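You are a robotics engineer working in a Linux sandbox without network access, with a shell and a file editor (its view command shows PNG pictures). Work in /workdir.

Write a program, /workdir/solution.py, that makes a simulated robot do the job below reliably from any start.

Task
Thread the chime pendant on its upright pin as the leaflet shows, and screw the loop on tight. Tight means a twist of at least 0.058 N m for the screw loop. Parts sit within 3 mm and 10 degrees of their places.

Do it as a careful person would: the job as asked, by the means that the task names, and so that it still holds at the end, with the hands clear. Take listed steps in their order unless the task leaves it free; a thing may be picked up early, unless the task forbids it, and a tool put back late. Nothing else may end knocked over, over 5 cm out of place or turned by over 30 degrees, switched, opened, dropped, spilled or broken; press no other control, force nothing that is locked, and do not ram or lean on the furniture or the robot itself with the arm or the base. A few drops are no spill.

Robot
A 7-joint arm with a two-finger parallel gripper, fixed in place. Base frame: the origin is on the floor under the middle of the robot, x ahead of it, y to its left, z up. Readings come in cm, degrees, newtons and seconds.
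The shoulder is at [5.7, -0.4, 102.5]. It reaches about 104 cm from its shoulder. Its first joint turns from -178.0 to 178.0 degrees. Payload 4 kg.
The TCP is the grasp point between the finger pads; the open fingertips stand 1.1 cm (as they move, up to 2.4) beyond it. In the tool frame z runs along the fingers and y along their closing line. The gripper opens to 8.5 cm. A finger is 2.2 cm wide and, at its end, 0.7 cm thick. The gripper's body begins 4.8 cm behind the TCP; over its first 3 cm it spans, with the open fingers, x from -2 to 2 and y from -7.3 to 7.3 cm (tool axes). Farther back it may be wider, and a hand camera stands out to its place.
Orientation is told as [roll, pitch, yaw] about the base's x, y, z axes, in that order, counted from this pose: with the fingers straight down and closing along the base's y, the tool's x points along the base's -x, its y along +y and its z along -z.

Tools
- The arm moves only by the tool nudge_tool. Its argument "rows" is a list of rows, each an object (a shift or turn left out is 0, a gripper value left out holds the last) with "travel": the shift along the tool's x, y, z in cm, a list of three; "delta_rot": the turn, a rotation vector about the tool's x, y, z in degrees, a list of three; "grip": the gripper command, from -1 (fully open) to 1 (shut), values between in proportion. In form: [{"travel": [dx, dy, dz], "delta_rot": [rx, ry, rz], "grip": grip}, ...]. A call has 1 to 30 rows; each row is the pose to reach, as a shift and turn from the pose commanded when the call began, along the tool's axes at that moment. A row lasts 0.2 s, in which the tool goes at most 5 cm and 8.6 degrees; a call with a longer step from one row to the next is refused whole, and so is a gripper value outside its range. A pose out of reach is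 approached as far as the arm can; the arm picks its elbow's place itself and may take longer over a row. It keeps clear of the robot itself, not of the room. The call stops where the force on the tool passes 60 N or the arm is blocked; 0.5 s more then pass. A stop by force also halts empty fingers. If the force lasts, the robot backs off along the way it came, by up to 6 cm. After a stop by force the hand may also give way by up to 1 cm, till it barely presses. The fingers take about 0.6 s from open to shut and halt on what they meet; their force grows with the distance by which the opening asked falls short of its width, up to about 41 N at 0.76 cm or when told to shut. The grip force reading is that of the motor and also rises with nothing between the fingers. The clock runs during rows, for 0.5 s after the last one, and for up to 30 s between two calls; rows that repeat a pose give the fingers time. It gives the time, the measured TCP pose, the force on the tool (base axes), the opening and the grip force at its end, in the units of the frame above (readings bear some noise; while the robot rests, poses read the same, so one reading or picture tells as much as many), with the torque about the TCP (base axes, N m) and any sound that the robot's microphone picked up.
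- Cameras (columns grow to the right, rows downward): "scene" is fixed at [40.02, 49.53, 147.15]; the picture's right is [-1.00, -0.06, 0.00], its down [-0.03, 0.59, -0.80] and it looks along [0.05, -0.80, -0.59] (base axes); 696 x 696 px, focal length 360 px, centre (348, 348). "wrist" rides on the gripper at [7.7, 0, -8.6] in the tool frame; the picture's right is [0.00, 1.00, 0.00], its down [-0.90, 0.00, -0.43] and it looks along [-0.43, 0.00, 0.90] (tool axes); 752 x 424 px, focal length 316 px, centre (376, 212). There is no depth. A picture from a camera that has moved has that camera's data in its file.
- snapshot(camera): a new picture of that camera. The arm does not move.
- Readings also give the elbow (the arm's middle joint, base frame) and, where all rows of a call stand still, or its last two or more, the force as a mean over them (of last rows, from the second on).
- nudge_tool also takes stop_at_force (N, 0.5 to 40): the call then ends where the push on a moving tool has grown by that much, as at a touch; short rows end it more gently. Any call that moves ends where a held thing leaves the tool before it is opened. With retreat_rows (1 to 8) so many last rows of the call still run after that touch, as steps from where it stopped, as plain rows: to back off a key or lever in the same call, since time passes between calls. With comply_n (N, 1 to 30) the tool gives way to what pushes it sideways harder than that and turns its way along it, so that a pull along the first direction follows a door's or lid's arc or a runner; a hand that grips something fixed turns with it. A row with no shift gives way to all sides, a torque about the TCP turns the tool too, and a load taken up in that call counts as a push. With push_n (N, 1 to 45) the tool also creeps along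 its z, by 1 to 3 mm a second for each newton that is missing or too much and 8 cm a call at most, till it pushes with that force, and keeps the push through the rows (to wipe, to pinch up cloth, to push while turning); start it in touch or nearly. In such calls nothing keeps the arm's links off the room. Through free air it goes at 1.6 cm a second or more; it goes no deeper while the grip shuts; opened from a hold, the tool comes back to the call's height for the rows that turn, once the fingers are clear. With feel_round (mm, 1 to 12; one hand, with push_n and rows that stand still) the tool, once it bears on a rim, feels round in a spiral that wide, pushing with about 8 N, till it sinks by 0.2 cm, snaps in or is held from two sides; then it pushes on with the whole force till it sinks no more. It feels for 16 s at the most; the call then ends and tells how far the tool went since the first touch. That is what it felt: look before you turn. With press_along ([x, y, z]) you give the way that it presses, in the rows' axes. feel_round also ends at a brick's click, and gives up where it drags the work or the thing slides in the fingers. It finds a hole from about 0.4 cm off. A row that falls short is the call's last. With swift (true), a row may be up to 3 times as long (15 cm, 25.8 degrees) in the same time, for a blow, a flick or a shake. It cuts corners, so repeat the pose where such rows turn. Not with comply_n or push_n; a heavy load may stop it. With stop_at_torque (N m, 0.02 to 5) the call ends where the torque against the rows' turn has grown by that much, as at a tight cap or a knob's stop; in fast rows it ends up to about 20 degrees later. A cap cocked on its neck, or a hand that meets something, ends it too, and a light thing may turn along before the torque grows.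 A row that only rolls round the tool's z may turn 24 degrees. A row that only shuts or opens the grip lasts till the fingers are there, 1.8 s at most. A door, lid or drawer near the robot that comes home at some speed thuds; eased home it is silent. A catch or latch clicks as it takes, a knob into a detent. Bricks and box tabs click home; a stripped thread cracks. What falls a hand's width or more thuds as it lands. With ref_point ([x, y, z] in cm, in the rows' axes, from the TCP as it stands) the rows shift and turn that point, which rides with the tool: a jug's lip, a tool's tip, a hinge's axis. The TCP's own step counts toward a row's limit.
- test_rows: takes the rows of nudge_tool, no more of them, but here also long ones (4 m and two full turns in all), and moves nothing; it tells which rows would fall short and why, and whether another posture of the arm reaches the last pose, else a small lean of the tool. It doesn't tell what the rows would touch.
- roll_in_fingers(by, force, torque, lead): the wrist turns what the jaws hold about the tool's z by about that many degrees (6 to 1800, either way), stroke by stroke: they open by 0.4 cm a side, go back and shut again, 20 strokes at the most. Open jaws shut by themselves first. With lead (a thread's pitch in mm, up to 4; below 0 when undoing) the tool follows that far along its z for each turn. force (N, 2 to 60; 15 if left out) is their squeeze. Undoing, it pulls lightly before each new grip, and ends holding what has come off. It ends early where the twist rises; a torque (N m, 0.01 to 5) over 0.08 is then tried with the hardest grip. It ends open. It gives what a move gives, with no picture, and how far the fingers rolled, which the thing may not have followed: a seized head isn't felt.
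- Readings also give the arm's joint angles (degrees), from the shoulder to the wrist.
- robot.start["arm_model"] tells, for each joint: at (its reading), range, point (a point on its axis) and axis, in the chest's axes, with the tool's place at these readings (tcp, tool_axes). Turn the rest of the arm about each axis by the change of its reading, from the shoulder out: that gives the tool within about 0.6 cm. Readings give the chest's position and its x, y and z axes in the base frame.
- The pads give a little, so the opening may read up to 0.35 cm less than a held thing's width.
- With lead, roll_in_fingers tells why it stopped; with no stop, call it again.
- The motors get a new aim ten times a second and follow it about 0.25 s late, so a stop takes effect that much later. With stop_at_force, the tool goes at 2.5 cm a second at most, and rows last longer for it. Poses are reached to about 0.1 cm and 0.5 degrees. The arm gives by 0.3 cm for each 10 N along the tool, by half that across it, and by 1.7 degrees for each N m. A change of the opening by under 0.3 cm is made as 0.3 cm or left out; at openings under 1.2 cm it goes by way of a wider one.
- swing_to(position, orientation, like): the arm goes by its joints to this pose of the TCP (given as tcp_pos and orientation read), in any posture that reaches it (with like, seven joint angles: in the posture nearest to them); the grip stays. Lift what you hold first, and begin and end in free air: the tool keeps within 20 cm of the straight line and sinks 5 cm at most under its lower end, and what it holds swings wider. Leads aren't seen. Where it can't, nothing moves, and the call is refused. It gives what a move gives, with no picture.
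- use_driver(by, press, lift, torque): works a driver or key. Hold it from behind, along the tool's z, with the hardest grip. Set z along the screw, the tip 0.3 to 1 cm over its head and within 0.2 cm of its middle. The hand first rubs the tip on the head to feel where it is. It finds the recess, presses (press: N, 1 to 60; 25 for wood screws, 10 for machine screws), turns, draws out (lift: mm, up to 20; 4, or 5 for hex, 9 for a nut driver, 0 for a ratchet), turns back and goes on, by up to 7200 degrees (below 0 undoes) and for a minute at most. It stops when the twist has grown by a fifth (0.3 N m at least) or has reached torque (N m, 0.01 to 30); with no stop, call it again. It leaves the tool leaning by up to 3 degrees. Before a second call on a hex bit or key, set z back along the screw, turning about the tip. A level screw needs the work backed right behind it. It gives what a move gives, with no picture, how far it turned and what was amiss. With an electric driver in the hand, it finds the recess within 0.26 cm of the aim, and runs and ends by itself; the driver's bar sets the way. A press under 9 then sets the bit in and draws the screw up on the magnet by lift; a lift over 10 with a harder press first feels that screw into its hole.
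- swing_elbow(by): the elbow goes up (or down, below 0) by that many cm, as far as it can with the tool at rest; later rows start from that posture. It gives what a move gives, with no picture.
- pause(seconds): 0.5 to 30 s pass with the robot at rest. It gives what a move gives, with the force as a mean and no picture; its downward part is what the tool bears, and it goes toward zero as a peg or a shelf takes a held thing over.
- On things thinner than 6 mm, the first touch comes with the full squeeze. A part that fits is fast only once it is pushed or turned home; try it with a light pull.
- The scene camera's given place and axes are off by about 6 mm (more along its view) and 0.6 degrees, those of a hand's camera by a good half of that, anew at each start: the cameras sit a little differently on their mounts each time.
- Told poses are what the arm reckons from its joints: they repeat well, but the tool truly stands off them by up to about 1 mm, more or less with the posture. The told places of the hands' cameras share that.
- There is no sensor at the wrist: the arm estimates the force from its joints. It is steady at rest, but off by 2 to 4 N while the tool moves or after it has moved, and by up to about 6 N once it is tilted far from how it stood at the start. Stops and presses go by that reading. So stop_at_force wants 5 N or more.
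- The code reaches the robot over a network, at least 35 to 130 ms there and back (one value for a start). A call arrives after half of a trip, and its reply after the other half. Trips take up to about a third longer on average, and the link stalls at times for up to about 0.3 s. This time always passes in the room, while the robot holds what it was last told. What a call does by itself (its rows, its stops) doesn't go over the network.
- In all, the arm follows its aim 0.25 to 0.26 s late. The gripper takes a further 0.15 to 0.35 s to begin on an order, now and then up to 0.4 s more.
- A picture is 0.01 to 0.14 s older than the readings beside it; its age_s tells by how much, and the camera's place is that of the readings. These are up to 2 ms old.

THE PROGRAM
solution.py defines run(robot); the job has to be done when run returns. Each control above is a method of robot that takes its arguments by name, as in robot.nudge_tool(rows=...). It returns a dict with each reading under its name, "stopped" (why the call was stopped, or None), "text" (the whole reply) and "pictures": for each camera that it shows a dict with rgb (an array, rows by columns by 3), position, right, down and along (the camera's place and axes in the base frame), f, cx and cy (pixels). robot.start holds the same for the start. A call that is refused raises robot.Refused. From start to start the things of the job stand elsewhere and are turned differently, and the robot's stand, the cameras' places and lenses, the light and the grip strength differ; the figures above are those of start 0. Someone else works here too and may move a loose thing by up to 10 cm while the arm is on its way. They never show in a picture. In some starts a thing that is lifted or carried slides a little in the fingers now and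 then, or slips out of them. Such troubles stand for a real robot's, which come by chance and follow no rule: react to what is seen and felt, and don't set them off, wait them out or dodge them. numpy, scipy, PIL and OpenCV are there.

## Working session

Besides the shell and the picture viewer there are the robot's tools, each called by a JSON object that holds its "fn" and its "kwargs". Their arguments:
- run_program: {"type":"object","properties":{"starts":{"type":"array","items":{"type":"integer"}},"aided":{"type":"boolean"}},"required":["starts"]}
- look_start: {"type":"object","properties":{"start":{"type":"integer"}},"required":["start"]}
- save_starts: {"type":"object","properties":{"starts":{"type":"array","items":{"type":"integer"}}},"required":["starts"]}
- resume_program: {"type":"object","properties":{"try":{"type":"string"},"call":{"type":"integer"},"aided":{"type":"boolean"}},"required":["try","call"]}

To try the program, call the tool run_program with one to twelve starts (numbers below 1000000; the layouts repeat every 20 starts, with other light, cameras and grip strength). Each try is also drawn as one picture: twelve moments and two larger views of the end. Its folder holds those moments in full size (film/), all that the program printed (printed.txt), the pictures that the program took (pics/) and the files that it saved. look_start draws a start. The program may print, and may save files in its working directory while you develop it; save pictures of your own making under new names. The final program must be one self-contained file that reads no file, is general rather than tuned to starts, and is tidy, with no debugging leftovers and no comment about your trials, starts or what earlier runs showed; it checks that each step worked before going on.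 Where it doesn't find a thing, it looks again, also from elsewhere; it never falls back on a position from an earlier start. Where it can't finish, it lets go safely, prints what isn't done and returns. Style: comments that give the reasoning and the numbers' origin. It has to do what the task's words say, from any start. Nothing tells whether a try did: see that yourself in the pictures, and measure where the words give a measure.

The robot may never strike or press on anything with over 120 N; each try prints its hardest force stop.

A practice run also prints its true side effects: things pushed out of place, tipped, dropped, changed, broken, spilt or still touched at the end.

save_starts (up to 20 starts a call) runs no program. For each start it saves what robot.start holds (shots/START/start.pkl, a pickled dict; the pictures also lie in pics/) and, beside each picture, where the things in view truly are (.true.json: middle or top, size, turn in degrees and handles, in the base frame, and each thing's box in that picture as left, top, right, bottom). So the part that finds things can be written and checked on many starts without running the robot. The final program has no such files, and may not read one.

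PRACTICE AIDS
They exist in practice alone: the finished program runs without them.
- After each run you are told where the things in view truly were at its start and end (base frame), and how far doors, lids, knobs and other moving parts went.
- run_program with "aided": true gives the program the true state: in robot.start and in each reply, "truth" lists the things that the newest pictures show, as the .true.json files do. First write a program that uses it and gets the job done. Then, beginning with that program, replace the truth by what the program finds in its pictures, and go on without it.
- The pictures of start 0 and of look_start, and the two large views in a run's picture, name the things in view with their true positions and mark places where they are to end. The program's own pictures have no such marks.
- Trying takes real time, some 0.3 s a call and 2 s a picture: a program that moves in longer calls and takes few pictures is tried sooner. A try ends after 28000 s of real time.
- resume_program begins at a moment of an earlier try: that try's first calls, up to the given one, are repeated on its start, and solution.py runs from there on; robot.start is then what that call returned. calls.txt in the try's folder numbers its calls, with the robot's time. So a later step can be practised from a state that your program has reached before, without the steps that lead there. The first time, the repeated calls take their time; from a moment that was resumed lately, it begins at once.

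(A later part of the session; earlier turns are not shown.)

```bash
cd /workdir && cut -c1-170 runs/005_start0/printed.txt
```

```text
a [ 55.5  -5.  110. ] [55.48, -4.93, 110.0] [-0.02  0.07  0.  ] [0. 0. 0.] [0.0, 0.1, -0.1] [0.1, -1.8, -0.3] [-2.2, 25.8, 6.5, 63.2, -2.8, 91.2, -172.1]
small [ 55.637  -5.23  109.541] [55.59, -5.18, 109.57] [-0.05  0.05  0.03] [0. 0. 0.] [0.0, 0.1, -0.1] [-0.3, 0.8, 1.8] [-2.4, 25.9, 6.6, 63.7, -2.8, 90.6, -171.8]
small [ 55.017  -4.687 110.413] [54.98, -4.65, 110.41] [-0.04  0.04 -0.  ] [0. 0. 0.] [0.0, 0.1, -0.1] [1.8, -0.4, -0.1] [-1.8, 24.9, 6.6, 63.8, -2.7, 91.5, -172.4]
small [ 55.607  -4.771 110.044] [55.6, -4.72, 110.05] [-0.01  0.05  0.01] [0. 0. 0.] [0.0, 0.1, -0.1] [0.9, 0.5, 1.6] [-1.9, 25.9, 6.6, 62.9, -2.9, 91.4, -172.3]
small [ 55.935  -4.684 109.503] [55.88, -4.67, 109.53] [-0.06  0.01  0.03] [0. 0. 0.] [0.0, 0.1, -0.1] [0.0, 0.2, 1.3] [-1.8, 26.3, 6.7, 63.2, -2.9, 90.7, -172.4]
small [ 55.857  -5.466 110.23 ] [55.84, -5.41, 110.2] [-0.02  0.06 -0.03] [0. 0. 0.] [0.0, 0.1, -0.1] [-1.2, -0.5, -0.6] [-2.5, 26.4, 6.9, 61.9, -3.0, 92.0, -171.5]
small [ 55.176  -4.637 110.041] [55.15, -4.6, 110.04] [-0.03  0.04 -0.  ] [0. 0. 0.] [0.0, 0.1, -0.1] [0.6, -1.5, 0.2] [-1.6, 25.2, 6.8, 64.0, -2.9, 91.0, -172.4]
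small [ 55.3    -5.077 109.528] [55.29, -5.05, 109.53] [-0.01  0.03  0.  ] [0. 0. 0.] [0.0, 0.1, -0.1] [1.3, 0.7, 1.0] [-2.0, 25.4, 6.9, 64.6, -2.9, 90.2, -171.8]
small [ 55.124  -4.829 110.147] [55.09, -4.82, 110.17] [-0.03  0.01  0.02] [0. 0. 0.] [0.0, 0.1, -0.1] [-0.4, -0.8, 1.1] [-1.7, 25.1, 7.0, 63.9, -2.9, 91.2, -172.1]
small [ 55.615  -5.116 110.497] [55.58, -5.1, 110.5] [-0.04  0.02  0.  ] [0. 0. 0.] [0.0, 0.1, -0.1] [-0.8, 0.0, 0.8] [-2.1, 25.9, 7.1, 62.0, -3.1, 92.3, -171.8]
small [ 55.981  -4.814 110.15 ] [55.95, -4.77, 110.2] [-0.03  0.04  0.05] [0. 0. 0.] [0.0, 0.1, -0.1] [1.2, 0.2, 0.7] [-1.7, 26.4, 7.1, 61.8, -3.1, 92.0, -172.2]
small [ 55.688  -5.111 109.635] [55.66, -5.09, 109.62] [-0.03  0.02 -0.02] [0. 0. 0.] [0.0, 0.1, -0.1] [1.7, 0.2, 1.7] [-3.3, 26.0, 4.9, 63.5, -2.1, 90.7, -172.5]
small [ 55.721  -4.975 109.81 ] [55.74, -4.96, 109.78] [ 0.02  0.01 -0.03] [0. 0. 0.] [0.0, 0.1, -0.1] [0.1, 0.0, 0.9] [-3.1, 26.1, 4.9, 63.0, -2.1, 91.0, -172.6]
small [ 55.486  -4.611 110.434] [55.43, -4.58, 110.4] [-0.06  0.03 -0.03] [0. 0. 0.] [0.0, 0.1, -0.1] [0.3, -0.4, 0.2] [-2.7, 25.7, 4.9, 62.6, -2.1, 91.9, -173.0]
small [ 55.358  -4.928 109.822] [55.35, -4.95, 109.82] [-0.01 -0.02 -0.  ] [0. 0. 0.] [0.0, 0.1, -0.1] [1.1, -0.7, 1.5] [-3.0, 25.5, 5.0, 63.9, -2.1, 90.8, -172.6]
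small [ 55.594  -5.162 109.892] [55.54, -5.14, 109.91] [-0.05  0.02  0.02] [0. 0. 0.] [0.0, 0.1, -0.1] [-0.1, 0.2, 0.6] [-3.2, 25.9, 5.1, 63.2, -2.2, 91.1, -172.4]
small [ 55.89   -5.273 110.123] [55.85, -5.21, 110.1] [-0.04  0.06 -0.02] [0. 0. 0.] [0.0, 0.1, -0.1] [-0.4, -0.1, 1.4] [-3.3, 26.4, 5.1, 62.0, -2.2, 91.8, -172.3]
small [ 55.084  -4.667 110.287] [55.01, -4.66, 110.29] [-0.07  0.01  0.  ] [0. 0. 0.] [0.0, 0.1, -0.1] [1.7, -0.9, 0.6] [-2.7, 25.0, 5.1, 63.9, -2.1, 91.3, -172.8]
small [ 55.239  -4.624 109.559] [55.22, -4.56, 109.57] [-0.02  0.06  0.01] [0. 0. 0.] [0.0, 0.1, -0.1] [-0.1, -1.9, 1.0] [-2.5, 25.3, 5.1, 64.7, -2.2, 90.2, -173.0]
small [ 55.336  -5.35  109.95 ] [55.34, -5.32, 109.93] [ 0.    0.03 -0.02] [0. 0. 0.] [0.0, 0.1, -0.1] [2.6, -2.0, 0.4] [-3.3, 25.6, 5.4, 63.6, -2.3, 91.0, -172.0]
small [ 55.796  -5.269 109.552] [55.78, -5.26, 109.57] [-0.02  0.01  0.02] [0. 0. 0.] [0.0, 0.1, -0.1] [0.6, 0.4, -0.2] [-3.2, 26.2, 5.4, 63.3, -2.4, 90.7, -172.1]
small [ 55.405  -5.301 109.591] [55.39, -5.28, 109.53] [-0.01  0.02 -0.06] [0. 0. 0.] [0.0, 0.1, -0.1] [2.0, -1.2, 0.7] [-3.1, 25.7, 5.4, 64.2, -2.3, 90.3, -172.1]
small [ 55.58   -5.201 110.172] [55.52, -5.16, 110.15] [-0.06  0.04 -0.02] [0. 0. 0.] [0.0, 0.1, -0.1] [-0.3, 0.0, -0.3] [-3.0, 25.8, 5.5, 62.8, -2.4, 91.5, -172.2]
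small [ 55.2    -4.558 109.865] [55.15, -4.56, 109.83] [-0.05 -0.   -0.04] [0. 0. 0.] [0.0, 0.1, -0.1] [-0.4, -1.1, -0.8] [-2.3, 25.2, 5.4, 64.4, -2.3, 90.6, -172.9]
small [ 55.105  -4.871 110.427] [55.04, -4.87, 110.41] [-0.07  0.   -0.02] [0. 0. 0.] [0.0, 0.1, -0.1] [-0.5, 0.3, -0.7] [-2.6, 25.1, 5.6, 63.5, -2.3, 91.6, -172.5]
small [ 55.44   -4.545 110.   ] [55.41, -4.52, 109.99] [-0.03  0.03 -0.01] [0. 0. 0.] [0.0, 0.1, -0.1] [0.8, -0.6, 1.4] [-2.2, 25.6, 5.5, 63.5, -2.4, 91.1, -172.9]
far [ 54.304  -0.672 112.971] [54.24, -0.59, 112.98] [-0.06  0.08  0.01] [0. 0. 0.] [0.0, 0.1, -0.1] [0.6, -1.4, 0.1] [5.9, 23.8, 12.0, 61.1, -4.8, 95.7, -175.5]
back [ 55.5  -5.  110. ] [55.48, -4.98, 109.99] [-0.02  0.02 -0.01] [0. 0. 0.] [0.0, 0.1, -0.1] [0.2, -0.9, -0.1] [1.4, 25.8, 12.9, 63.5, -5.6, 91.4, -170.0]
far [ 62.683  -6.438 111.546] [62.67, -6.4, 111.52] [-0.01  0.04 -0.03] [0. 0. 0.] [0.0, 0.1, -0.2] [0.3, 0.0, 0.7] [-0.8, 39.1, 17.2, 38.0, -11.1, 104.0, -168.6]
back [ 55.5  -5.  110. ] [55.46, -4.96, 109.95] [-0.04  0.04 -0.05] [0. 0. 0.] [0.0, 0.1, -0.1] [0.3, -0.2, 1.5] [4.3, 26.0, 18.0, 63.8, -7.7, 91.5, -168.3]
far [ 55.459  -3.945 111.715] [55.48, -3.97, 111.69] [ 0.02 -0.03 -0.02] [0. 0. 0.] [0.0, 0.1, -0.1] [1.1, -1.5, 1.0] [5.2, 26.0, 18.0, 60.5, -7.8, 94.7, -169.6]
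back [ 55.5  -5.  110. ] [55.46, -4.99, 109.98] [-0.04  0.01 -0.02] [0. 0. 0.] [0.0, 0.1, -0.1] [0.7, -0.9, 1.1] [4.4, 26.0, 18.2, 63.6, -7.8, 91.6, -168.2]
far [ 54.134   3.441 111.267] [54.11, 3.45, 111.31] [-0.02  0.01  0.04] [0. 0. 0.] [0.0, 0.1, -0.1] [1.3, -1.2, -0.2] [19.5, 24.4, 26.7, 64.8, -10.7, 93.2, -175.5]
back [ 55.5  -5.  110. ] [55.51, -4.98, 109.95] [ 0.01  0.02 -0.05] [0. 0. 0.] [0.0, 0.1, -0.1] [1.4, -1.8, 0.5] [9.7, 26.9, 28.1, 63.8, -12.2, 92.2, -164.9]
far [ 62.413 -18.862 111.374] [62.41, -18.83, 111.34] [-0.    0.03 -0.03] [0. 0. 0.] [0.0, 0.1, -0.2] [0.9, -1.0, 0.6] [-12.1, 45.2, 27.3, 27.3, -20.3, 109.8, -155.2]
back [ 55.5  -5.  110. ] [55.46, -4.98, 109.97] [-0.04  0.02 -0.03] [0. 0. 0.] [0.0, 0.1, -0.1] [0.0, -1.2, -1.4] [10.3, 26.9, 29.1, 63.9, -12.6, 92.3, -164.5]
far [ 62.339  11.845 107.088] [62.32, 11.91, 107.05] [-0.02  0.06 -0.04] [0. 0. 0.] [0.1, 0.1, -0.2] [0.1, -0.5, 1.4] [30.0, 42.7, 49.2, 47.7, -31.4, 99.8, -175.6]
back [ 55.5  -5.  110. ] [55.49, -4.96, 110.0] [-0.01  0.04  0.  ] [0. 0. 0.] [0.0, 0.2, -0.1] [1.1, -0.5, 0.4] [21.3, 30.7, 51.9, 64.3, -23.7, 95.3, -156.1]
far [ 61.318  12.323 112.743] [61.29, 12.36, 112.69] [-0.03  0.04 -0.05] [0. 0. 0.] [0.1, 0.2, -0.2] [1.1, -0.1, 2.0] [30.1, 44.1, 61.5, 37.0, -41.4, 112.2, -175.6]
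back [ 55.5  -5.  110. ] [55.44, -5.01, 110.02] [-0.06 -0.01  0.02] [0. 0. 0.] [0.0, 0.2, -0.2] [0.1, 0.5, 0.2] [26.5, 34.7, 65.9, 64.5, -31.5, 98.4, -150.2]
far [ 49.88   12.015 112.34 ] [49.85, 12.04, 112.32] [-0.03  0.03 -0.02] [0. 0. 0.] [0.0, 0.2, -0.2] [1.0, -1.6, 0.9] [53.8, 28.9, 69.6, 69.8, -27.2, 98.5, -171.2]
back [ 55.5  -5.  110. ] [55.46, -4.98, 109.97] [-0.04  0.02 -0.03] [0. 0. 0.] [0.1, 0.0, 0.0] [0.1, 1.4, -1.2] [26.5, 34.4, 65.6, 64.9, -31.4, 98.0, -150.2]
far [ 60.658  -5.72  108.394] [60.59, -5.74, 108.34] [-0.07 -0.02 -0.05] [0. 0. 0.] [0.1, -0.1, -0.1] [0.9, 0.3, 0.2] [18.8, 41.3, 61.9, 54.1, -36.5, 100.9, -152.1]
back [ 55.5  -5.  110. ] [55.47, -4.97, 109.95] [-0.03  0.03 -0.05] [0. 0. 0.] [0.1, 0.0, -0.1] [0.0, 0.1, 0.3] [26.2, 34.2, 64.8, 64.8, -31.0, 97.8, -150.5]
far [ 60.33   10.247 108.597] [60.36, 10.29, 108.62] [0.03 0.04 0.02] [0. 0. 0.] [0.2, 0.0, -0.1] [2.0, -0.5, -0.4] [34.9, 42.1, 62.8, 52.4, -37.7, 102.1, -168.9]
back [ 55.5  -5.  110. ] [55.47, -5.01, 109.99] [-0.03 -0.01 -0.01] [0. 0. 0.] [0.1, 0.0, -0.1] [-0.5, -1.3, 0.4] [26.5, 34.5, 65.9, 64.8, -31.6, 98.1, -150.0]
far [ 56.123  -7.061 112.586] [56.08, -7.06, 112.59] [-0.04  0.    0.  ] [0. 0. 0.] [0.1, -0.1, -0.1] [0.1, 0.0, -0.5] [21.1, 35.2, 64.9, 57.5, -32.5, 103.5, -149.4]
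back [ 55.5  -5.  110. ] [55.45, -5.0, 109.95] [-0.05  0.   -0.05] [0. 0. 0.] [0.1, 0.0, 0.0] [-0.3, -1.8, 1.3] [26.5, 34.4, 65.5, 64.9, -31.4, 97.9, -150.2]
far [ 48.148   3.352 110.686] [48.13, 3.3, 110.7] [-0.02 -0.05  0.01] [0. 0. 0.] [0.1, 0.0, 0.0] [-0.2, -0.2, 1.4] [49.9, 24.2, 71.7, 79.4, -23.0, 92.4, -160.9]
back [ 55.5  -5.  110. ] [55.53, -5.03, 109.99] [ 0.03 -0.03 -0.01] [0. 0. 0.] [0.1, 0.0, 0.0] [0.0, -1.6, 0.8] [26.1, 34.2, 64.8, 64.7, -31.0, 97.9, -150.5]
rot [ 55.5  -5.  110. ] [55.52, -4.92, 110.01] [0.02 0.08 0.01] [-1.89  0.88 -1.94] [-1.8, 1.1, -2.0] [1.8, -0.7, 0.8] [26.9, 35.3, 65.6, 63.4, -30.0, 98.9, -153.1]
rot [ 55.5  -5.  110. ] [55.5, -5.03, 109.97] [ 0.   -0.03 -0.03] [1.03 0.05 1.72] [1.2, 0.1, 1.9] [1.4, -1.2, 0.9] [24.9, 34.1, 63.7, 64.4, -31.5, 98.4, -148.5]
rot [ 55.5  -5.  110. ] [55.49, -4.98, 110.02] [-0.01  0.02  0.02] [-1.74  1.37 -1.73] [-1.5, 1.2, -1.5] [-0.3, -1.3, 0.4] [26.9, 35.8, 66.7, 63.2, -31.0, 99.6, -151.9]
rot [ 55.5  -5.  110. ] [55.47, -5.0, 110.01] [-0.03  0.    0.01] [-0.62 -0.28  1.86] [-0.5, -0.2, 1.8] [0.3, -0.4, 0.6] [27.1, 34.4, 66.0, 65.1, -31.1, 97.6, -148.4]
rot [ 55.5  -5.  110. ] [55.46, -4.99, 109.97] [-0.04  0.01 -0.03] [ 0.25 -0.96 -1.03] [0.4, -0.9, -0.9] [1.4, -1.1, 1.1] [27.2, 34.0, 66.5, 66.0, -32.0, 97.1, -150.5]
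rot [ 55.5  -5.  110. ] [55.46, -5.01, 109.97] [-0.04 -0.01 -0.03] [ 1.55 -1.1  -1.5 ] [1.4, -0.8, -1.4] [0.3, -2.2, 1.2] [26.3, 34.0, 66.2, 65.8, -32.7, 97.6, -150.6]
rot [ 55.5  -5.  110. ] [55.49, -5.01, 110.0] [-0.01 -0.01  0.  ] [-0.85  0.34  0.22] [-0.9, 0.3, 0.4] [-1.1, -0.7, 1.4] [27.0, 34.9, 66.2, 64.4, -31.0, 98.2, -149.9]
rot [ 55.5  -5.  110. ] [55.48, -4.94, 109.99] [-0.02  0.06 -0.01] [ 1.24  0.24 -0.85] [1.3, 0.5, -0.9] [1.4, -0.1, 0.0] [25.3, 34.9, 65.5, 64.0, -32.7, 99.5, -150.6]
rot [ 55.5  -5.  110. ] [55.51, -4.95, 109.98] [ 0.01  0.05 -0.02] [-0.35  1.27  0.51] [-0.1, 1.4, 0.4] [0.7, 0.0, -0.3] [25.5, 35.6, 65.4, 62.9, -31.6, 100.1, -150.0]
rot [ 55.5  -5.  110. ] [55.49, -4.94, 109.96] [-0.01  0.06 -0.04] [ 1.84 -0.52  0.21] [1.9, -0.4, 0.4] [0.6, -0.8, 0.7] [25.3, 34.2, 65.2, 64.9, -32.8, 98.5, -149.1]
rot [ 55.5  -5.  110. ] [55.5, -4.96, 109.99] [ 0.    0.04 -0.01] [ 0.38  1.39 -1.42] [0.4, 1.3, -1.5] [0.9, -0.9, 1.6] [25.2, 35.6, 65.6, 62.8, -32.2, 100.4, -151.6]
rot [ 55.5  -5.  110. ] [55.51, -4.96, 110.0] [0.01 0.04 0.  ] [-0.37  1.64 -1.83] [-0.1, 1.8, -1.6] [1.2, 0.2, 1.2] [25.2, 36.0, 65.6, 62.3, -31.9, 100.8, -151.8]
rot [ 55.5  -5.  110. ] [55.5, -4.99, 109.95] [ 0.    0.01 -0.05] [ 1.29 -0.34  1.32] [1.5, -0.5, 1.3] [0.3, -1.0, 2.0] [25.5, 34.1, 65.0, 65.1, -32.4, 98.1, -148.4]
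rot [ 55.5  -5.  110. ] [55.5, -4.97, 109.96] [ 0.    0.03 -0.04] [-1.96 -0.54 -1.69] [-1.8, -0.7, -1.6] [1.6, -0.4, 0.7] [28.6, 34.4, 67.1, 65.8, -30.3, 96.5, -152.1]
rot [ 55.5  -5.  110. ] [55.51, -4.99, 110.04] [0.01 0.01 0.04] [ 0.61 -0.9   0.81] [0.7, -1.0, 0.8] [1.0, -1.1, 0.7] [26.5, 33.7, 65.5, 65.7, -31.7, 97.1, -149.1]
yaw [ 55.944  -5.373 110.365] [55.91, -5.34, 110.38] [-0.03  0.03  0.02] [  0.   0. -30.] [0.1, 0.2, -30.0] [1.0, -1.1, 1.0] [27.6, 39.0, 76.1, 62.8, -38.9, 103.0, -175.3
yaw [ 55.059  -5.119 109.93 ] [55.0, -5.13, 109.9] [-0.06 -0.01 -0.03] [  0.   0. -30.] [0.1, 0.2, -30.0] [2.4, 0.1, 0.9] [29.6, 38.2, 76.9, 65.9, -37.9, 101.4, -174.6]
yaw [ 55.489  -4.524 110.276] [55.42, -4.51, 110.27] [-0.07  0.01 -0.01] [  0.   0. -30.] [0.1, 0.2, -30.0] [0.5, -2.5, 0.0] [29.5, 38.5, 76.6, 64.3, -38.3, 102.3, -175.8
yaw [ 55.309  -5.23  110.363] [55.27, -5.2, 110.38] [-0.04  0.03  0.02] [  0.   0. -30.] [0.1, 0.2, -30.0] [-0.5, -0.8, 2.7] [29.1, 38.8, 77.8, 64.4, -38.9, 102.7, -174.5
yaw [ 55.881  -4.989 109.844] [55.87, -4.94, 109.8] [-0.01  0.05 -0.04] [  0.   0. -30.] [0.1, 0.2, -30.0] [1.5, -1.4, 0.5] [28.7, 39.6, 77.3, 64.1, -39.6, 102.4, -174.9]
yaw [ 55.995  -5.184 109.683] [55.98, -5.15, 109.68] [-0.01  0.03 -0.  ] [  0.   0. -30.] [0.1, 0.2, -30.0] [0.1, -1.2, -0.1] [28.4, 39.8, 77.1, 63.9, -39.7, 102.4, -174.
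yaw [ 55.88   -4.688 110.168] [55.84, -4.73, 110.14] [-0.04 -0.04 -0.03] [  0.   0. -30.] [0.1, 0.2, -30.0] [2.0, -0.3, 0.3] [28.9, 39.4, 77.3, 63.5, -39.5, 102.9, -175.3
yaw [ 55.958  -4.574 110.248] [55.93, -4.6, 110.22] [-0.03 -0.03 -0.03] [  0.   0. -30.] [0.1, 0.2, -30.0] [0.7, 0.2, -0.8] [28.8, 39.5, 77.2, 63.1, -39.6, 103.2, -175.6]
yaw [ 55.861  -5.253 109.641] [55.87, -5.23, 109.58] [ 0.01  0.02 -0.06] [  0.   0. -30.] [0.1, 0.2, -30.0] [0.7, 0.1, 0.7] [28.5, 39.6, 77.1, 64.3, -39.5, 102.1, -174.6]
yaw [ 55.67   -4.785 109.667] [55.68, -4.77, 109.67] [0.01 0.02 0.  ] [  0.   0. -30.] [0.1, 0.2, -30.0] [1.7, -0.1, 1.0] [29.3, 39.4, 77.3, 64.8, -39.3, 102.0, -174.9]
a [ 55.5  -5.  110. ] [55.46, -5.02, 109.99] [-0.04 -0.02 -0.01] [0. 0. 0.] [0.1, 0.2, -0.2] [-0.7, -0.5, -0.7] [27.8, 36.5, 71.2, 64.6, -34.9, 100.1, -147.8]
```

```bash
cd /workdir && cat > lib1.py <<'EOF'
import numpy as np, cv2, pickle
from scipy.spatial.transform import Rotation as Rot
R0=np.diag([-1.,1,-1])
def ori(r=0,p=0,y=0): return Rot.from_euler('xyz',[r,p,y],degrees=True).as_matrix()@R0
def tip(w): return 1.1+np.sqrt(5.715**2-(w/2-.55)**2)-4.356
def gcmd(w): return float(np.clip(1-2*w/8.5,-1,1))
class Arm:
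    def __init__(s,robot):
        s.r=robot; s.last=robot.start; s.shots=[]; s.p,s.R=s.pose(); s.truth={}
    def pose(s): return np.array(s.last['tcp_pos'],float), ori(*s.last['orientation'])
    def pr(s,tag):
        r=s.last; print(tag,r['t'],r['tcp_pos'],'cmd',np.round(s.p,2),r['orientation'],'F',r['force'],r['wrist_torque'],'w',r['width'],r['grip_force'],r['stopped'] or '',r.get('sound',''),r.get('sounds',''))
    def move(s,p,R=None,w=None,step=4.0,rstep=7.0,hold=2,**kw):
        R=s.R if R is None else R; p=np.array(p,float)
        d=s.R.T@(p-s.p); rv=Rot.from_matrix(s.R.T@R).as_rotvec(degrees=True)
        n=max(1,int(np.ceil(max(np.linalg.norm(d)/step,np.linalg.norm(rv)/rstep))))
        n=min(n,30-hold)
        rows=[]
        for i in list(range(1,n+1))+[n]*hold:
            row={'travel':list(map(float,d*i/n)),'delta_rot':list(map(float,rv*i/n))}
            if w is not None: row['grip']=gcmd(w)
            rows.append(row)
        s.last=s.r.nudge_tool(rows=rows,**kw); s.p,s.R=p,R
        if s.last['stopped']: s.p=s.pose()[0]; print(s.last['text'])
        return s.last
    def fine(s,p,tol=.03):
        p=np.array(p,float)
        for i in range(4):
            e=p-s.pose()[0]
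            if np.abs(e[:2]).max()<tol: break
            q=s.p+e*.6
            s.move(q+[0,0,.3],hold=0); s.move(q)
    def grip(s,w):
        s.last=s.r.nudge_tool(rows=[{'grip':gcmd(w)}]); return s.last
    def snap(s,name,cam='wrist'):
        r=s.r.snapshot(camera=cam); p=r['pictures'][cam]
        s.shots.append(dict(name=name,pic=p,pose=s.pose(),width=s.last['width'],truth=r.get('truth'),joints=s.last['joint angles']))
        s.seen=r.get('truth')
        return p
    def save(s): pickle.dump(s.shots,open('shots.pkl','wb'))
    def near(s,xy,rad=3):
        T=s.seen or []
        if isinstance(T,dict): T=T.get('things',T)
        for t in T:
            if np.hypot(*(np.array(t['centre'][:2])-xy))<rad and 'board' not in t['name']: print('     T',t['name'],t['centre'],t['yaw'],t['tilt'],t['foot_top_z'])
PARTS=[('carn',(-5.5,8),1.3,.9,0.05),('spacer',(-5.5,-8),1.4,.5,-.05),('cup',(4,10),4.1,1.5,.9),('ball',(-5.5,18.5),1.6,1.4,.35),('band',(4,18.5),4.5,.9,.1),('cap',(4,-10),4.1,1.5,0.0),
('spacer',(-5.5,-13.25),1.4,.5,0),('turq',(.4,-18.5),1.5,1.0,.1),('lapis',(-5.5,13.25),1.3,.9,.1),('spacer',(-5.5,-18.5),1.4,.5,0),('carn',(6.2,-18.5),1.3,.9,.1),('loop',(-6.2,0),1.3,2.3,.2)]
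EOF
cat lib1.py > solution.py; cat >> solution.py <<'EOF'
def run(robot):
    a=Arm(robot); pin=np.array([55.5,-5]); TOP=102.3
    print(robot.start.get('truth'))
    rel=[95.7,95.7,94.7,95.9]
    try:
        a.move([45,-5,115],ori())
        a.move([*pin,107]); a.snap('over')
        for k,(name,off,D,H,low) in enumerate(PARTS[:4]):
            xy=pin+off; zt=91.9+low+tip(D); hang=zt-91.9
            a.move([*xy,108],w=D+1.2); a.move([*xy,zt+3.5]); a.snap(f'{k}hover')
            a.move([*xy,zt],step=1.5); a.pr('down'); a.snap(f'{k}down')
            a.grip(D-.3); a.pr('grip'); a.snap(f'{k}grip')
            a.move([*xy,zt+1.2],step=.5); a.pr('lift'); a.snap(f'{k}lift')
            a.move([*xy,TOP+hang+1.5]); a.move([*pin,TOP+hang+1.5]); a.fine([*pin,a.p[2]]); a.pr('above'); a.snap(f'{k}above'); a.near(pin)
            a.move([*a.p[:2],TOP+hang+.2],step=.5); a.pr('close'); a.snap(f'{k}close')
            r=a.move([*a.p[:2],TOP+hang-1.2],step=.1,stop_at_force=6); a.pr('in'); a.snap(f'{k}in'); a.near(pin)
            if r['stopped']: return
            r=a.move([*a.p[:2],rel[k]+hang],step=.5,stop_at_force=6); a.pr('low'); a.snap(f'{k}low'); a.near(pin)
            a.grip(D+.6); print(a.last['text']); a.snap(f'{k}rel'); a.near(pin)
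            a.move([*a.p[:2],107]); a.snap(f'{k}after'); a.near(pin)
    finally: a.save()
EOF
```

```text
(no output)
```

{"fn": "run_program", "kwargs": {"starts": [0], "aided": true}}

```text
start 0: the program ran to its end; ended at 121 s after 109 calls; force stops 0; side effects: none; picture: runs/006_start0/film.png
truly, at the start (base frame, cm): carnelian bead middle [50.0, 3.0, 92.3], turned -90.0 degrees; fluted spacer middle [50.0, -13.0, 92.1], turned -90.0 degrees; pierced dome middle [59.5, 5.0, 92.6], turned -90.0 degrees; chime ball middle [50.0, 13.5, 92.6], turned -90.0 degrees; gilt band middle [59.5, 13.5, 92.3], turned -90.0 degrees; pierced dome middle [59.5, -15.0, 92.6], turned -90.0 degrees; fluted spacer middle [50.0, -18.2, 92.1], turned -90.0 degrees; turquoise bead middle [55.9, -23.5, 92.4], turned -90.0 degrees; lapis bead middle [50.0, 8.2, 92.3], turned -90.0 degrees; fluted spacer middle [50.0, -23.5, 92.1], turned -90.0 degrees; carnelian bead middle [61.7, -23.5, 92.3], turned -90.0 degrees; screw loop middle [49.3, -5.0, 93.0], turned -90.0 degrees
truly, at the end (base frame, cm): fluted spacer middle [55.5, -5.0, 94.3], turned -92.0 degrees; pierced dome middle [55.6, -5.0, 95.3], turned -90.0 degrees; chime ball middle [55.6, -5.0, 95.7], turned -90.0 degrees; gilt band middle [59.5, 13.5, 92.3], turned -90.0 degrees; pierced dome middle [59.5, -15.0, 92.6], turned -90.0 degrees; fluted spacer middle [50.0, -18.2, 92.1], turned -90.0 degrees; turquoise bead middle [55.9, -23.5, 92.4], turned -90.0 degrees; lapis bead middle [50.0, 8.2, 92.3], turned -90.0 degrees; fluted spacer middle [50.0, -23.5, 92.1], turned -90.0 degrees; carnelian bead middle [61.7, -23.5, 92.3], turned -90.0 degrees; screw loop middle [49.3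, -5.0, 93.0], turned -90.0 degrees; pendant pin middle [55.5, -5.0, 96.8], turned -90.0 degrees; bead board middle [55.5, -5.0, 91.4], turned -90.0 degrees; pendant leaflet middle [75.3, -3.1, 102.0], turned -89.0 degrees; binding wire spool middle [76.0, -27.5, 92.5], turned -90.0 degrees; medium doming die middle [76.0, 22.0, 92.6], turned -90.0 degrees
truly, parts that move: chain-nose pliers handle turns from 0 (shut) to 28 (open) degrees: 0 at the start, 0 to 0 on the way, 0 at the end
3] [0.09, 0.44, 0.02] w 1.56 19.7   
above 108.7 [55.49, -4.98, 106.64] cmd [ 55.54  -5.01 106.61] [0.0, 0.1, 0.1] F [0.4, 0.4, 2.1] [-0.08, 0.09, 0.0] w 1.56 20.8   
     T carnelian bead [55.5, -5.1, 93.6] -91.0 0 [93.2, 94.1]
     T fluted spacer [55.5, -5.0, 94.3] -92.0 0 [94.1, 94.6]
     T pierced dome [55.6, -5.0, 95.3] -90.0 180 [94.6, 96.1]
     T chime ball [55.5, -5.0, 104.4] -90.0 2 [103.7, 105.1]
     T pendant pin [55.5, -5.0, 96.8] -90.0 0 [91.2, 102.3]
close 110.5 [55.5, -4.96, 105.28] cmd [ 55.54  -5.01 105.3 ] [0.0, 0.1, 0.1] F [1.0, 0.6, 1.6] [-0.14, 0.2, 0.04] w 1.56 20.5   
in 114.6 [55.52, -5.01, 103.89] cmd [ 55.54  -5.01 103.9 ] [0.0, 0.1, 0.1] F [1.2, -0.6, 1.3] [0.17, 0.33, -0.03] w 1.56 20.3   
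     T carnelian bead [55.5, -5.1, 93.6] -91.0 0 [93.2, 94.1]
     T fluted spacer [55.5, -5.0, 94.3] -92.0 0 [94.1, 94.6]
     T pierced dome [55.6, -5.0, 95.3] -90.0 180 [94.6, 96.1]
     T chime ball [55.5, -5.0, 101.7] -90.0 2 [101.0, 102.4]
     T pendant pin [55.5, -5.0, 96.8] -90.0 0 [91.2, 102.3]
low 117.9 [55.5, -4.98, 98.69] cmd [55.54 -5.01 98.7 ] [0.0, 0.1, 0.1] F [1.4, -1.5, 2.2] [0.19, 0.26, 0.04] w 1.56 20.2   
     T carnelian bead [55.5, -5.1, 93.6] -91.0 0 [93.2, 94.1]
     T fluted spacer [55.5, -5.0, 94.3] -92.0 0 [94.1, 94.6]
     T pierced dome [55.6, -5.0, 95.3] -90.0 180 [94.6, 96.1]
     T chime ball [55.5, -5.0, 96.4] -90.0 2 [95.7, 97.2]
     T pendant pin [55.5, -5.0, 96.8] -90.0 0 [91.2, 102.3]
t: 119.3
tcp_pos: [55.5, -4.98, 98.7]
orientation: [0.0, 0.1, 0.1]
force: [1.4, -1.4, 2.0]
mean force: [1.4, -1.43, 2.08]
wrist_torque: [0.17, 0.25, 0.03]
width: 2.24
grip_force: 0.2
joint angles: [28.6, 38.1, 62.4, 81.5, -33.7, 80.5, -145.8]
elbow: [29.59, 11.9, 135.2]
joints allow a turn about the tool's z of: [50.0, -360.0]
chest position: [-0.01, 0.0, 102.46]
chest axes: [[1.0, 0.0, 0.0], [0.0, 1.0, 0.0], [0.0, 0.0, 1.0]]
     T carnelian bead [55.5, -5.1, 93.6] -91.0 0 [93.2, 94.1]
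     T fluted spacer [55.5, -5.0, 94.3] -92.0 0 [94.1, 94.6]
     T pierced dome [55.6, -5.0, 95.3] -90.0 180 [94.6, 96.1]
     T chime ball [55.6, -5.0, 95.7] -90.0 0 [95.0, 96.4]
     T pendant pin [55.5, -5.0, 96.8] -90.0 0 [91.2, 102.3]
     T carnelian bead [55.5, -5.1, 93.6] -91.0 0 [93.2, 94.1]
     T fluted spacer [55.5, -5.0, 94.3] -92.0 0 [94.1, 94.6]
     T pierced dome [55.6, -5.0, 95.3] -90.0 180 [94.6, 96.1]
     T chime ball [55.6, -5.0, 95.7] -90.0 0 [95.0, 96.4]
     T pendant pin [55.5, -5.0, 96.8] -90.0 0 [91.2, 102.3]
```

```bash
cd /workdir && cut -c1-200 runs/006_start0/printed.txt | grep -v -e '^chest' -e '^elbow' -e '^joint'
```

```text
[{'name': 'carnelian bead', 'centre': [50.0, 3.0, 92.3], 'size': [1.3, 1.3, 0.9], 'yaw': -90.0, 'tilt': 0, 'foot_top_z': [91.9, 92.8]}, {'name': 'fluted spacer', 'centre': [50.0, -13.0, 92.1], 'size':
down 9.5 [49.93, 3.02, 94.41] cmd [50.    3.   94.41] [0.2, 0.0, 0.2] F [1.1, -0.6, -0.3] [0.0, 0.2, 0.06] w 2.48 0.0   
grip 11.1 [49.93, 3.03, 94.42] cmd [50.    3.   94.41] [0.2, 0.0, -0.2] F [1.2, 0.3, 1.4] [-0.09, 0.19, 0.03] w 1.28 16.6   
lift 12.8 [49.94, 3.03, 95.62] cmd [50.    3.   95.61] [0.2, -0.1, -0.1] F [1.8, -1.0, 0.5] [-0.02, 0.47, -0.08] w 1.28 17.0   
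above 22.7 [55.5, -4.99, 106.32] cmd [ 55.54  -5.04 106.29] [0.0, 0.0, 0.1] F [1.4, -0.6, 0.9] [0.12, 0.25, 0.06] w 1.28 17.3   
     T carnelian bead [55.5, -5.0, 104.3] -90.0 1 [103.8, 104.8]
     T pendant pin [55.5, -5.0, 96.8] -90.0 0 [91.2, 102.3]
close 24.4 [55.47, -5.0, 105.02] cmd [ 55.54  -5.04 105.01] [0.0, 0.1, 0.1] F [-0.2, -0.3, -0.4] [0.02, 0.08, 0.03] w 1.28 16.5   
in 28.5 [55.49, -5.01, 103.64] cmd [ 55.54  -5.04 103.61] [0.0, 0.1, 0.1] F [1.3, 0.4, 0.9] [-0.03, 0.31, 0.09] w 1.28 17.0   
     T carnelian bead [55.5, -5.1, 101.6] -90.0 1 [101.1, 102.1]
     T pendant pin [55.5, -5.0, 96.8] -90.0 0 [91.2, 102.3]
low 31.9 [55.48, -5.06, 98.2] cmd [55.54 -5.04 98.21] [0.0, 0.1, 0.1] F [1.4, 0.1, 0.0] [-0.05, 0.4, -0.03] w 1.28 16.3   
     T carnelian bead [55.5, -5.1, 96.2] -90.0 1 [95.7, 96.6]
     T pendant pin [55.5, -5.1, 96.8] -90.0 1 [91.2, 102.3]
t: 33.7
tcp_pos: [55.48, -5.06, 98.22]
orientation: [0.0, 0.1, 0.1]
force: [1.3, 0.1, -0.1]
mean force: [1.47, 0.09, 0.04]
wrist_torque: [-0.04, 0.36, -0.03]
width: 1.88
grip_force: 0.1
     T carnelian bead [55.5, -5.1, 93.7] -91.0 1 [93.2, 94.1]
     T pendant pin [55.5, -5.1, 96.8] -90.0 1 [91.2, 102.3]
     T carnelian bead [55.5, -5.1, 93.7] -91.0 1 [93.2, 94.1]
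     T pendant pin [55.5, -5.1, 96.8] -90.0 1 [91.2, 102.3]
down 40.5 [49.94, -12.93, 94.33] cmd [ 50.   -13.    94.31] [0.0, 0.1, 0.1] F [0.0, 0.5, 1.8] [-0.18, 0.03, -0.06] w 2.56 0.1   
grip 42.0 [49.94, -12.93, 94.35] cmd [ 50.   -13.    94.31] [0.0, 0.0, 0.1] F [-0.1, 0.5, 1.9] [-0.2, 0.0, -0.05] w 1.4 17.4   
lift 43.8 [49.98, -12.92, 95.55] cmd [ 50.   -13.    95.51] [0.0, 0.0, 0.1] F [1.0, -0.2, 0.8] [-0.04, 0.25, -0.1] w 1.4 16.9   
above 55.2 [55.47, -5.05, 106.18] cmd [ 55.54  -5.04 106.19] [0.0, 0.0, 0.1] F [1.4, -0.6, -0.8] [0.08, 0.25, 0.12] w 1.4 17.5   
     T carnelian bead [55.5, -5.1, 93.7] -91.0 1 [93.2, 94.1]
     T fluted spacer [55.5, -5.1, 104.0] -90.0 0 [103.8, 104.3]
     T pendant pin [55.5, -5.1, 96.8] -90.0 1 [91.2, 102.3]
close 56.9 [55.52, -5.06, 104.89] cmd [ 55.54  -5.04 104.91] [0.0, 0.0, 0.1] F [0.5, -0.7, 2.1] [0.02, 0.11, 0.0] w 1.4 16.9   
in 61.1 [55.51, -5.01, 103.54] cmd [ 55.54  -5.04 103.51] [0.0, 0.0, 0.1] F [0.5, 0.2, 1.7] [-0.17, 0.23, -0.02] w 1.4 17.7   
     T carnelian bead [55.5, -5.1, 93.6] -91.0 0 [93.2, 94.1]
     T fluted spacer [55.6, -5.1, 101.3] -90.0 0 [101.1, 101.6]
     T pendant pin [55.5, -5.0, 96.8] -90.0 0 [91.2, 102.3]
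low 64.4 [55.51, -5.01, 98.12] cmd [55.54 -5.04 98.11] [0.0, 0.1, 0.1] F [0.0, 0.4, 2.1] [-0.11, 0.12, -0.01] w 1.4 17.4   
     T carnelian bead [55.5, -5.1, 93.7] -91.0 1 [93.2, 94.1]
     T fluted spacer [55.6, -5.1, 95.9] -90.0 0 [95.7, 96.2]
     T pendant pin [55.5, -5.1, 96.8] -90.0 1 [91.2, 102.3]
t: 66.2
tcp_pos: [55.52, -5.01, 98.14]
orientation: [0.0, 0.0, 0.1]
force: [0.0, 0.2, 1.9]
mean force: [0.09, 0.29, 2.13]
wrist_torque: [-0.07, 0.12, -0.01]
width: 1.96
grip_force: 0.0
     T carnelian bead [55.5, -5.1, 93.6] -91.0 0 [93.2, 94.1]
     T fluted spacer [55.5, -5.0, 94.3] -92.0 0 [94.1, 94.6]
     T pendant pin [55.5, -5.0, 96.8] -90.0 0 [91.2, 102.3]
     T carnelian bead [55.5, -5.1, 93.6] -91.0 0 [93.2, 94.1]
     T fluted spacer [55.5, -5.0, 94.3] -92.0 0 [94.1, 94.6]
     T pendant pin [55.5, -5.0, 96.8] -90.0 0 [91.2, 102.3]
down 73.0 [59.41, 5.07, 95.05] cmd [59.5   5.   95.06] [0.0, 0.1, 0.1] F [2.7, -0.1, 1.5] [0.15, 0.49, 0.05] w 5.28 0.0   
grip 74.5 [59.41, 5.06, 95.07] cmd [59.5   5.   95.06] [0.1, 0.0, 0.1] F [2.6, 0.0, 1.4] [0.12, 0.48, 0.06] w 4.08 19.1   
lift 76.3 [59.4, 5.06, 96.23] cmd [59.5   5.   96.26] [0.1, 0.0, 0.1] F [0.2, -0.5, -0.4] [0.18, 0.12, -0.14] w 4.08 18.6   
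above 81.7 [55.52, -5.0, 106.9] cmd [ 55.55  -5.01 106.93] [0.0, 0.0, 0.1] F [-0.2, -0.7, 1.6] [0.1, 0.17, 0.0] w 4.08 18.6   
     T carnelian bead [55.5, -5.1, 93.6] -91.0 0 [93.2, 94.1]
     T fluted spacer [55.5, -5.0, 94.3] -92.0 0 [94.1, 94.6]
     T pierced dome [55.6, -5.0, 104.5] -90.0 179 [103.7, 105.3]
     T pendant pin [55.5, -5.0, 96.8] -90.0 0 [91.2, 102.3]
close 83.4 [55.5, -4.99, 105.62] cmd [ 55.55  -5.01 105.66] [0.0, 0.0, 0.1] F [-0.9, -1.2, 1.4] [0.3, 0.0, -0.06] w 4.08 18.6   
in 87.5 [55.45, -5.01, 104.29] cmd [ 55.55  -5.01 104.26] [0.0, 0.0, 0.1] F [1.7, -1.0, 0.8] [0.13, 0.52, 0.08] w 4.08 18.5   
     T carnelian bead [55.5, -5.1, 93.6] -91.0 0 [93.2, 94.1]
     T fluted spacer [55.5, -5.0, 94.3] -92.0 0 [94.1, 94.6]
     T pierced dome [55.5, -5.1, 101.9] -90.0 179 [101.1, 102.6]
     T pendant pin [55.5, -5.0, 96.8] -90.0 0 [91.2, 102.3]
low 91.2 [55.48, -4.95, 97.87] cmd [55.55 -5.01 97.86] [0.0, 0.1, 0.1] F [0.9, 0.3, 1.0] [0.04, 0.08, -0.11] w 4.08 18.9   
     T carnelian bead [55.5, -5.1, 93.6] -91.0 0 [93.2, 94.1]
     T fluted spacer [55.5, -5.0, 94.3] -92.0 0 [94.1, 94.6]
     T pierced dome [55.6, -5.0, 95.4] -90.0 179 [94.7, 96.2]
     T pendant pin [55.5, -5.0, 96.8] -90.0 0 [91.2, 102.3]
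t: 92.6
tcp_pos: [55.49, -4.95, 97.89]
orientation: [0.0, 0.0, 0.1]
force: [0.9, 0.3, 1.0]
mean force: [0.95, 0.23, 1.01]
wrist_torque: [0.06, 0.08, -0.09]
width: 4.68
grip_force: 0.0
     T carnelian bead [55.5, -5.1, 93.6] -91.0 0 [93.2, 94.1]
     T fluted spacer [55.5, -5.0, 94.3] -92.0 0 [94.1, 94.6]
     T pierced dome [55.5, -5.0, 95.3] -90.0 180 [94.6, 96.1]
     T pendant pin [55.5, -5.0, 96.8] -90.0 0 [91.2, 102.3]
     T carnelian bead [55.5, -5.1, 93.6] -91.0 0 [93.2, 94.1]
     T fluted spacer [55.5, -5.0, 94.3] -92.0 0 [94.1, 94.6]
     T pierced dome [55.5, -5.0, 95.3] -90.0 180 [94.6, 96.1]
     T pendant pin [55.5, -5.0, 96.8] -90.0 0 [91.2, 102.3]
down 99.8 [49.94, 13.52, 94.71] cmd [50.  13.5 94.7] [0.0, 0.1, 0.1] F [-0.6, -1.0, 2.5] [0.18, 0.01, 0.02] w 2.76 0.1   
grip 101.1 [49.94, 13.52, 94.73] cmd [50.  13.5 94.7] [0.0, 0.1, 0.1] F [-0.7, -0.9, 2.5] [0.2, -0.03, -0.01] w 1.56 20.4   
lift 102.9 [49.93, 13.53, 95.93] cmd [50.  13.5 95.9] [0.0, 0.1, 0.1] F [1.8, -0.1, -0.3] [0.09, 0.44, 0.02] w 1.56 19.7   
above 108.7 [55.49, -4.98, 106.64] cmd [ 55.54  -5.01 106.61] [0.0, 0.1, 0.1] F [0.4, 0.4, 2.1] [-0.08, 0.09, 0.0] w 1.56 20.8   
     T carnelian bead [55.5, -5.1, 93.6] -91.0 0 [93.2, 94.1]
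     T fluted spacer [55.5, -5.0, 94.3] -92.0 0 [94.1, 94.6]
     T pierced dome [55.6, -5.0, 95.3] -90.0 180 [94.6, 96.1]
     T chime ball [55.5, -5.0, 104.4] -90.0 2 [103.7, 105.1]
     T pendant pin [55.5, -5.0, 96.8] -90.0 0 [91.2, 102.3]
close 110.5 [55.5, -4.96, 105.28] cmd [ 55.54  -5.01 105.3 ] [0.0, 0.1, 0.1] F [1.0, 0.6, 1.6] [-0.14, 0.2, 0.04] w 1.56 20.5   
in 114.6 [55.52, -5.01, 103.89] cmd [ 55.54  -5.01 103.9 ] [0.0, 0.1, 0.1] F [1.2, -0.6, 1.3] [0.17, 0.33, -0.03] w 1.56 20.3   
     T carnelian bead [55.5, -5.1, 93.6] -91.0 0 [93.2, 94.1]
     T fluted spacer [55.5, -5.0, 94.3] -92.0 0 [94.1, 94.6]
     T pierced dome [55.6, -5.0, 95.3] -90.0 180 [94.6, 96.1]
     T chime ball [55.5, -5.0, 101.7] -90.0 2 [101.0, 102.4]
     T pendant pin [55.5, -5.0, 96.8] -90.0 0 [91.2, 102.3]
low 117.9 [55.5, -4.98, 98.69] cmd [55.54 -5.01 98.7 ] [0.0, 0.1, 0.1] F [1.4, -1.5, 2.2] [0.19, 0.26, 0.04] w 1.56 20.2   
     T carnelian bead [55.5, -5.1, 93.6] -91.0 0 [93.2, 94.1]
     T fluted spacer [55.5, -5.0, 94.3] -92.0 0 [94.1, 94.6]
     T pierced dome [55.6, -5.0, 95.3] -90.0 180 [94.6, 96.1]
     T chime ball [55.5, -5.0, 96.4] -90.0 2 [95.7, 97.2]
     T pendant pin [55.5, -5.0, 96.8] -90.0 0 [91.2, 102.3]
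t: 119.3
tcp_pos: [55.5, -4.98, 98.7]
orientation: [0.0, 0.1, 0.1]
force: [1.4, -1.4, 2.0]
mean force: [1.4, -1.43, 2.08]
wrist_torque: [0.17, 0.25, 0.03]
width: 2.24
grip_force: 0.2
     T carnelian bead [55.5, -5.1, 93.6] -91.0 0 [93.2, 94.1]
     T fluted spacer [55.5, -5.0, 94.3] -92.0 0 [94.1, 94.6]
     T pierced dome [55.6, -5.0, 95.3] -90.0 180 [94.6, 96.1]
     T chime ball [55.6, -5.0, 95.7] -90.0 0 [95.0, 96.4]
     T pendant pin [55.5, -5.0, 96.8] -90.0 0 [91.2, 102.3]
     T carnelian bead [55.5, -5.1, 93.6] -91.0 0 [93.2, 94.1]
     T fluted spacer [55.5, -5.0, 94.3] -92.0 0 [94.1, 94.6]
     T pierced dome [55.6, -5.0, 95.3] -90.0 180 [94.6, 96.1]
     T chime ball [55.6, -5.0, 95.7] -90.0 0 [95.0, 96.4]
     T pendant pin [55.5, -5.0, 96.8] -90.0 0 [91.2, 102.3]
```

```bash
cd /workdir && python3 - <<'EOF'
s=open('lib1.py').read()
s=s.replace("""        for t in T:
            if np.hypot(*(np.array(t['centre'][:2])-xy))<rad and 'board' not in t['name']: print('     T',t['name'],t['centre'],t['yaw'],t['tilt'],t['foot_top_z'])""",
"""        old=getattr(s,'old',set()); new=set()
        for t in T:
            if np.hypot(*(np.array(t['centre'][:2])-xy))<rad and 'board' not in t['name']:
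                new.add(f"{t['name'][:9]} {t['centre'][:2]} y{t['yaw']} t{t['tilt']} {t['foot_top_z']}")
        if new-old: print('    T',' | '.join(sorted(new-old)))
        s.old=new""")
s=s.replace("; print(s.last['text'])","")
open('lib1.py','w').write(s)
EOF
cat lib1.py > solution.py; cat >> solution.py <<'EOF'
def run(robot):
    a=Arm(robot); pin=np.array([55.5,-5]); TOP=102.3
    rel=[95.7,95.7,94.7,95.9,96.0,96.7,97.9,98.4,99.4,100.3,100.8]
    a.R=ori()
    try:
        for k,(name,off,D,H,low) in list(enumerate(PARTS))[4:11]:
            print(name)
            xy=pin+off; zt=91.9+low+tip(D); hang=zt-91.9
            a.move([*xy,108],w=D+1.2); a.move([*xy,zt+3.5]); a.snap(f'{k}hover')
            a.move([*xy,zt],step=1.5); a.snap(f'{k}down')
            a.grip(D-.3); a.snap(f'{k}grip')
            a.move([*xy,zt+1.2],step=.5); a.snap(f'{k}lift')
            a.move([*xy,TOP+hang+1.5]); a.move([*pin,TOP+hang+1.5]); a.fine([*pin,a.p[2]]); a.snap(f'{k}above'); a.near(pin)
            a.move([*a.p[:2],TOP+hang+.2],step=.5); a.snap(f'{k}close')
            r=a.move([*a.p[:2],TOP+hang-1.2],step=.1,stop_at_force=6); a.snap(f'{k}in'); a.near(pin)
            if r['stopped']: a.pr('stop'); return
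            r=a.move([*a.p[:2],rel[k]+hang],step=.5,stop_at_force=6); a.pr('low'); a.snap(f'{k}low'); a.near(pin)
            a.grip(D+.6); a.snap(f'{k}rel'); a.near(pin)
            a.move([*a.p[:2],107]); a.snap(f'{k}after'); a.near(pin)
    finally: a.save()
EOF
```

```text
(no output)
```

{"fn": "resume_program", "kwargs": {"try": "006_start0", "call": 109, "aided": true}}

```text
start 0: the program ran to its end; ended at 302 s after 170 calls; force stops 0; side effects: none; picture: runs/007_start0/film.png
truly, at the start (base frame, cm): carnelian bead middle [50.0, 3.0, 92.3], turned -90.0 degrees; fluted spacer middle [50.0, -13.0, 92.1], turned -90.0 degrees; pierced dome middle [59.5, 5.0, 92.6], turned -90.0 degrees; chime ball middle [50.0, 13.5, 92.6], turned -90.0 degrees; gilt band middle [59.5, 13.5, 92.3], turned -90.0 degrees; pierced dome middle [59.5, -15.0, 92.6], turned -90.0 degrees; fluted spacer middle [50.0, -18.2, 92.1], turned -90.0 degrees; turquoise bead middle [55.9, -23.5, 92.4], turned -90.0 degrees; lapis bead middle [50.0, 8.2, 92.3], turned -90.0 degrees; fluted spacer middle [50.0, -23.5, 92.1], turned -90.0 degrees; carnelian bead middle [61.7, -23.5, 92.3], turned -90.0 degrees; screw loop middle [49.3, -5.0, 93.0], turned -90.0 degrees
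truly, at the end (base frame, cm): fluted spacer middle [55.5, -5.0, 94.3], turned -92.0 degrees; pierced dome middle [55.6, -5.0, 95.3], turned -90.0 degrees; chime ball middle [55.6, -5.0, 95.7], turned -90.0 degrees; gilt band middle [55.6, -5.0, 96.2], turned -90.0 degrees; pierced dome middle [55.6, -5.0, 97.0], turned -90.0 degrees; fluted spacer middle [55.5, -5.1, 98.0], turned -90.0 degrees; turquoise bead middle [55.5, -5.0, 98.8], turned -90.0 degrees; lapis bead middle [55.5, -5.0, 99.7], turned -90.0 degrees; fluted spacer middle [55.5, -5.0, 100.4], turned -90.0 degrees; carnelian bead middle [55.5, -5.0, 101.1], turned -90.0 degrees; screw loop middle [49.3, -5.0, 93.0], turned -90.0 degrees; pendant pin middle [55.5, -5.0, 96.8], turned -90.0 degrees; bead board middle [55.5, -5.0, 91.4], turned -90.0 degrees; pendant leaflet middle [75.3, -3.1, 102.0], turned -89.0 degrees; binding wire spool middle [76.0, -27.5, 92.5], turned -90.0 degrees; medium doming die middle [76.0, 22.0, 92.6], turned -90.0 degrees
truly, parts that move: chain-nose pliers handle turns from 0 (shut) to 28 (open) degrees: 0 at the start, 0 to 0 on the way, 0 at the end
.45  -5.07 100.36] [0.0, 0.0, 0.1] F [0.9, 0.7, 2.0] [-0.17, 0.2, 0.0] w 1.4 17.9   
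    T fluted sp [55.4, -5.1] y-90.0 t1 [97.9, 98.5]
    T chime bal [55.6, -5.0] y-90.0 t0 [95.0, 96.4] | fluted sp [55.5, -5.0] y-92.0 t0 [94.1, 94.6] | fluted sp [55.5, -5.1] y-90.0 t0 [97.8, 98.3] | gilt band [55.6, -5.0] y-90.0 t0 [95.7, 96.6] | pierced d [55.6, -5.0] y-90.0 t0 [96.3, 97.8] | pierced d [55.6, -5.0] y-90.0 t180 [94.6, 96.1]
turq
    T turquoise [55.5, -5.0] y-90.0 t1 [103.8, 104.8]
    T fluted sp [55.5, -5.0] y-90.0 t0 [97.8, 98.3] | turquoise [55.5, -5.0] y-90.0 t1 [101.2, 102.2]
low 226.2 [55.54, -5.0, 100.99] cmd [ 55.47  -5.05 100.96] [0.0, 0.0, 0.1] F [2.2, -1.8, 0.6] [0.18, 0.37, 0.13] w 1.48 19.8   
    T fluted sp [55.5, -5.1] y-90.0 t0 [97.8, 98.3] | turquoise [55.5, -5.0] y-90.0 t1 [98.5, 99.5]
    T turquoise [55.5, -5.0] y-90.0 t0 [98.3, 99.3]
lapis
    T lapis bea [55.4, -5.0] y-90.0 t0 [103.8, 104.7]
    T fluted sp [55.5, -5.0] y-90.0 t0 [97.8, 98.3] | lapis bea [55.5, -5.0] y-90.0 t0 [101.1, 102.0]
low 249.4 [55.56, -5.0, 101.97] cmd [ 55.5   -5.   101.96] [0.0, 0.0, 0.0] F [1.0, 0.5, -0.1] [-0.1, 0.2, 0.0] w 1.28 17.1   
    T lapis bea [55.5, -5.0] y-90.0 t0 [99.4, 100.3]
    T fluted sp [55.5, -5.1] y-90.0 t0 [97.8, 98.3] | lapis bea [55.5, -5.0] y-90.0 t0 [99.3, 100.2]
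spacer
    T fluted sp [55.4, -5.0] y-90.0 t0 [103.8, 104.3]
    T chime bal [55.5, -5.0] y-90.0 t0 [95.0, 96.4] | fluted sp [55.4, -5.0] y-90.0 t0 [101.1, 101.6] | fluted sp [55.4, -5.0] y-92.0 t0 [94.1, 94.6] | gilt band [55.5, -5.0] y-90.0 t0 [95.7, 96.6] | pierced d [55.5, -5.0] y-90.0 t0 [96.3, 97.8] | pierced d [55.5, -5.0] y-90.0 t180 [94.6, 96.1]
low 274.1 [55.49, -4.98, 102.75] cmd [ 55.46  -5.04 102.76] [0.0, 0.0, 0.0] F [-0.5, -0.2, 2.8] [-0.03, 0.08, 0.12] w 1.4 17.4   
    T fluted sp [55.4, -5.0] y-90.0 t0 [100.3, 100.8] | gilt band [55.6, -5.0] y-90.0 t0 [95.7, 96.6] | pierced d [55.6, -5.0] y-90.0 t0 [96.3, 97.8]
    T chime bal [55.6, -5.0] y-90.0 t0 [95.0, 96.4] | fluted sp [55.5, -5.0] y-90.0 t0 [100.2, 100.7] | fluted sp [55.5, -5.0] y-92.0 t0 [94.1, 94.6] | pierced d [55.6, -5.0] y-90.0 t180 [94.6, 96.1]
carn
    T carnelian [55.5, -5.0] y-90.0 t0 [103.7, 104.6]
    T carnelian [55.5, -5.0] y-90.0 t0 [101.1, 102.0]
low 299.1 [55.54, -5.0, 103.34] cmd [ 55.5   -5.02 103.36] [0.1, 0.1, 0.1] F [0.3, 0.1, 2.4] [0.09, 0.27, -0.03] w 1.28 17.2   
    T carnelian [55.5, -5.0] y-90.0 t0 [100.8, 101.7]
    T carnelian [55.5, -5.0] y-90.0 t0 [100.7, 101.6]
```

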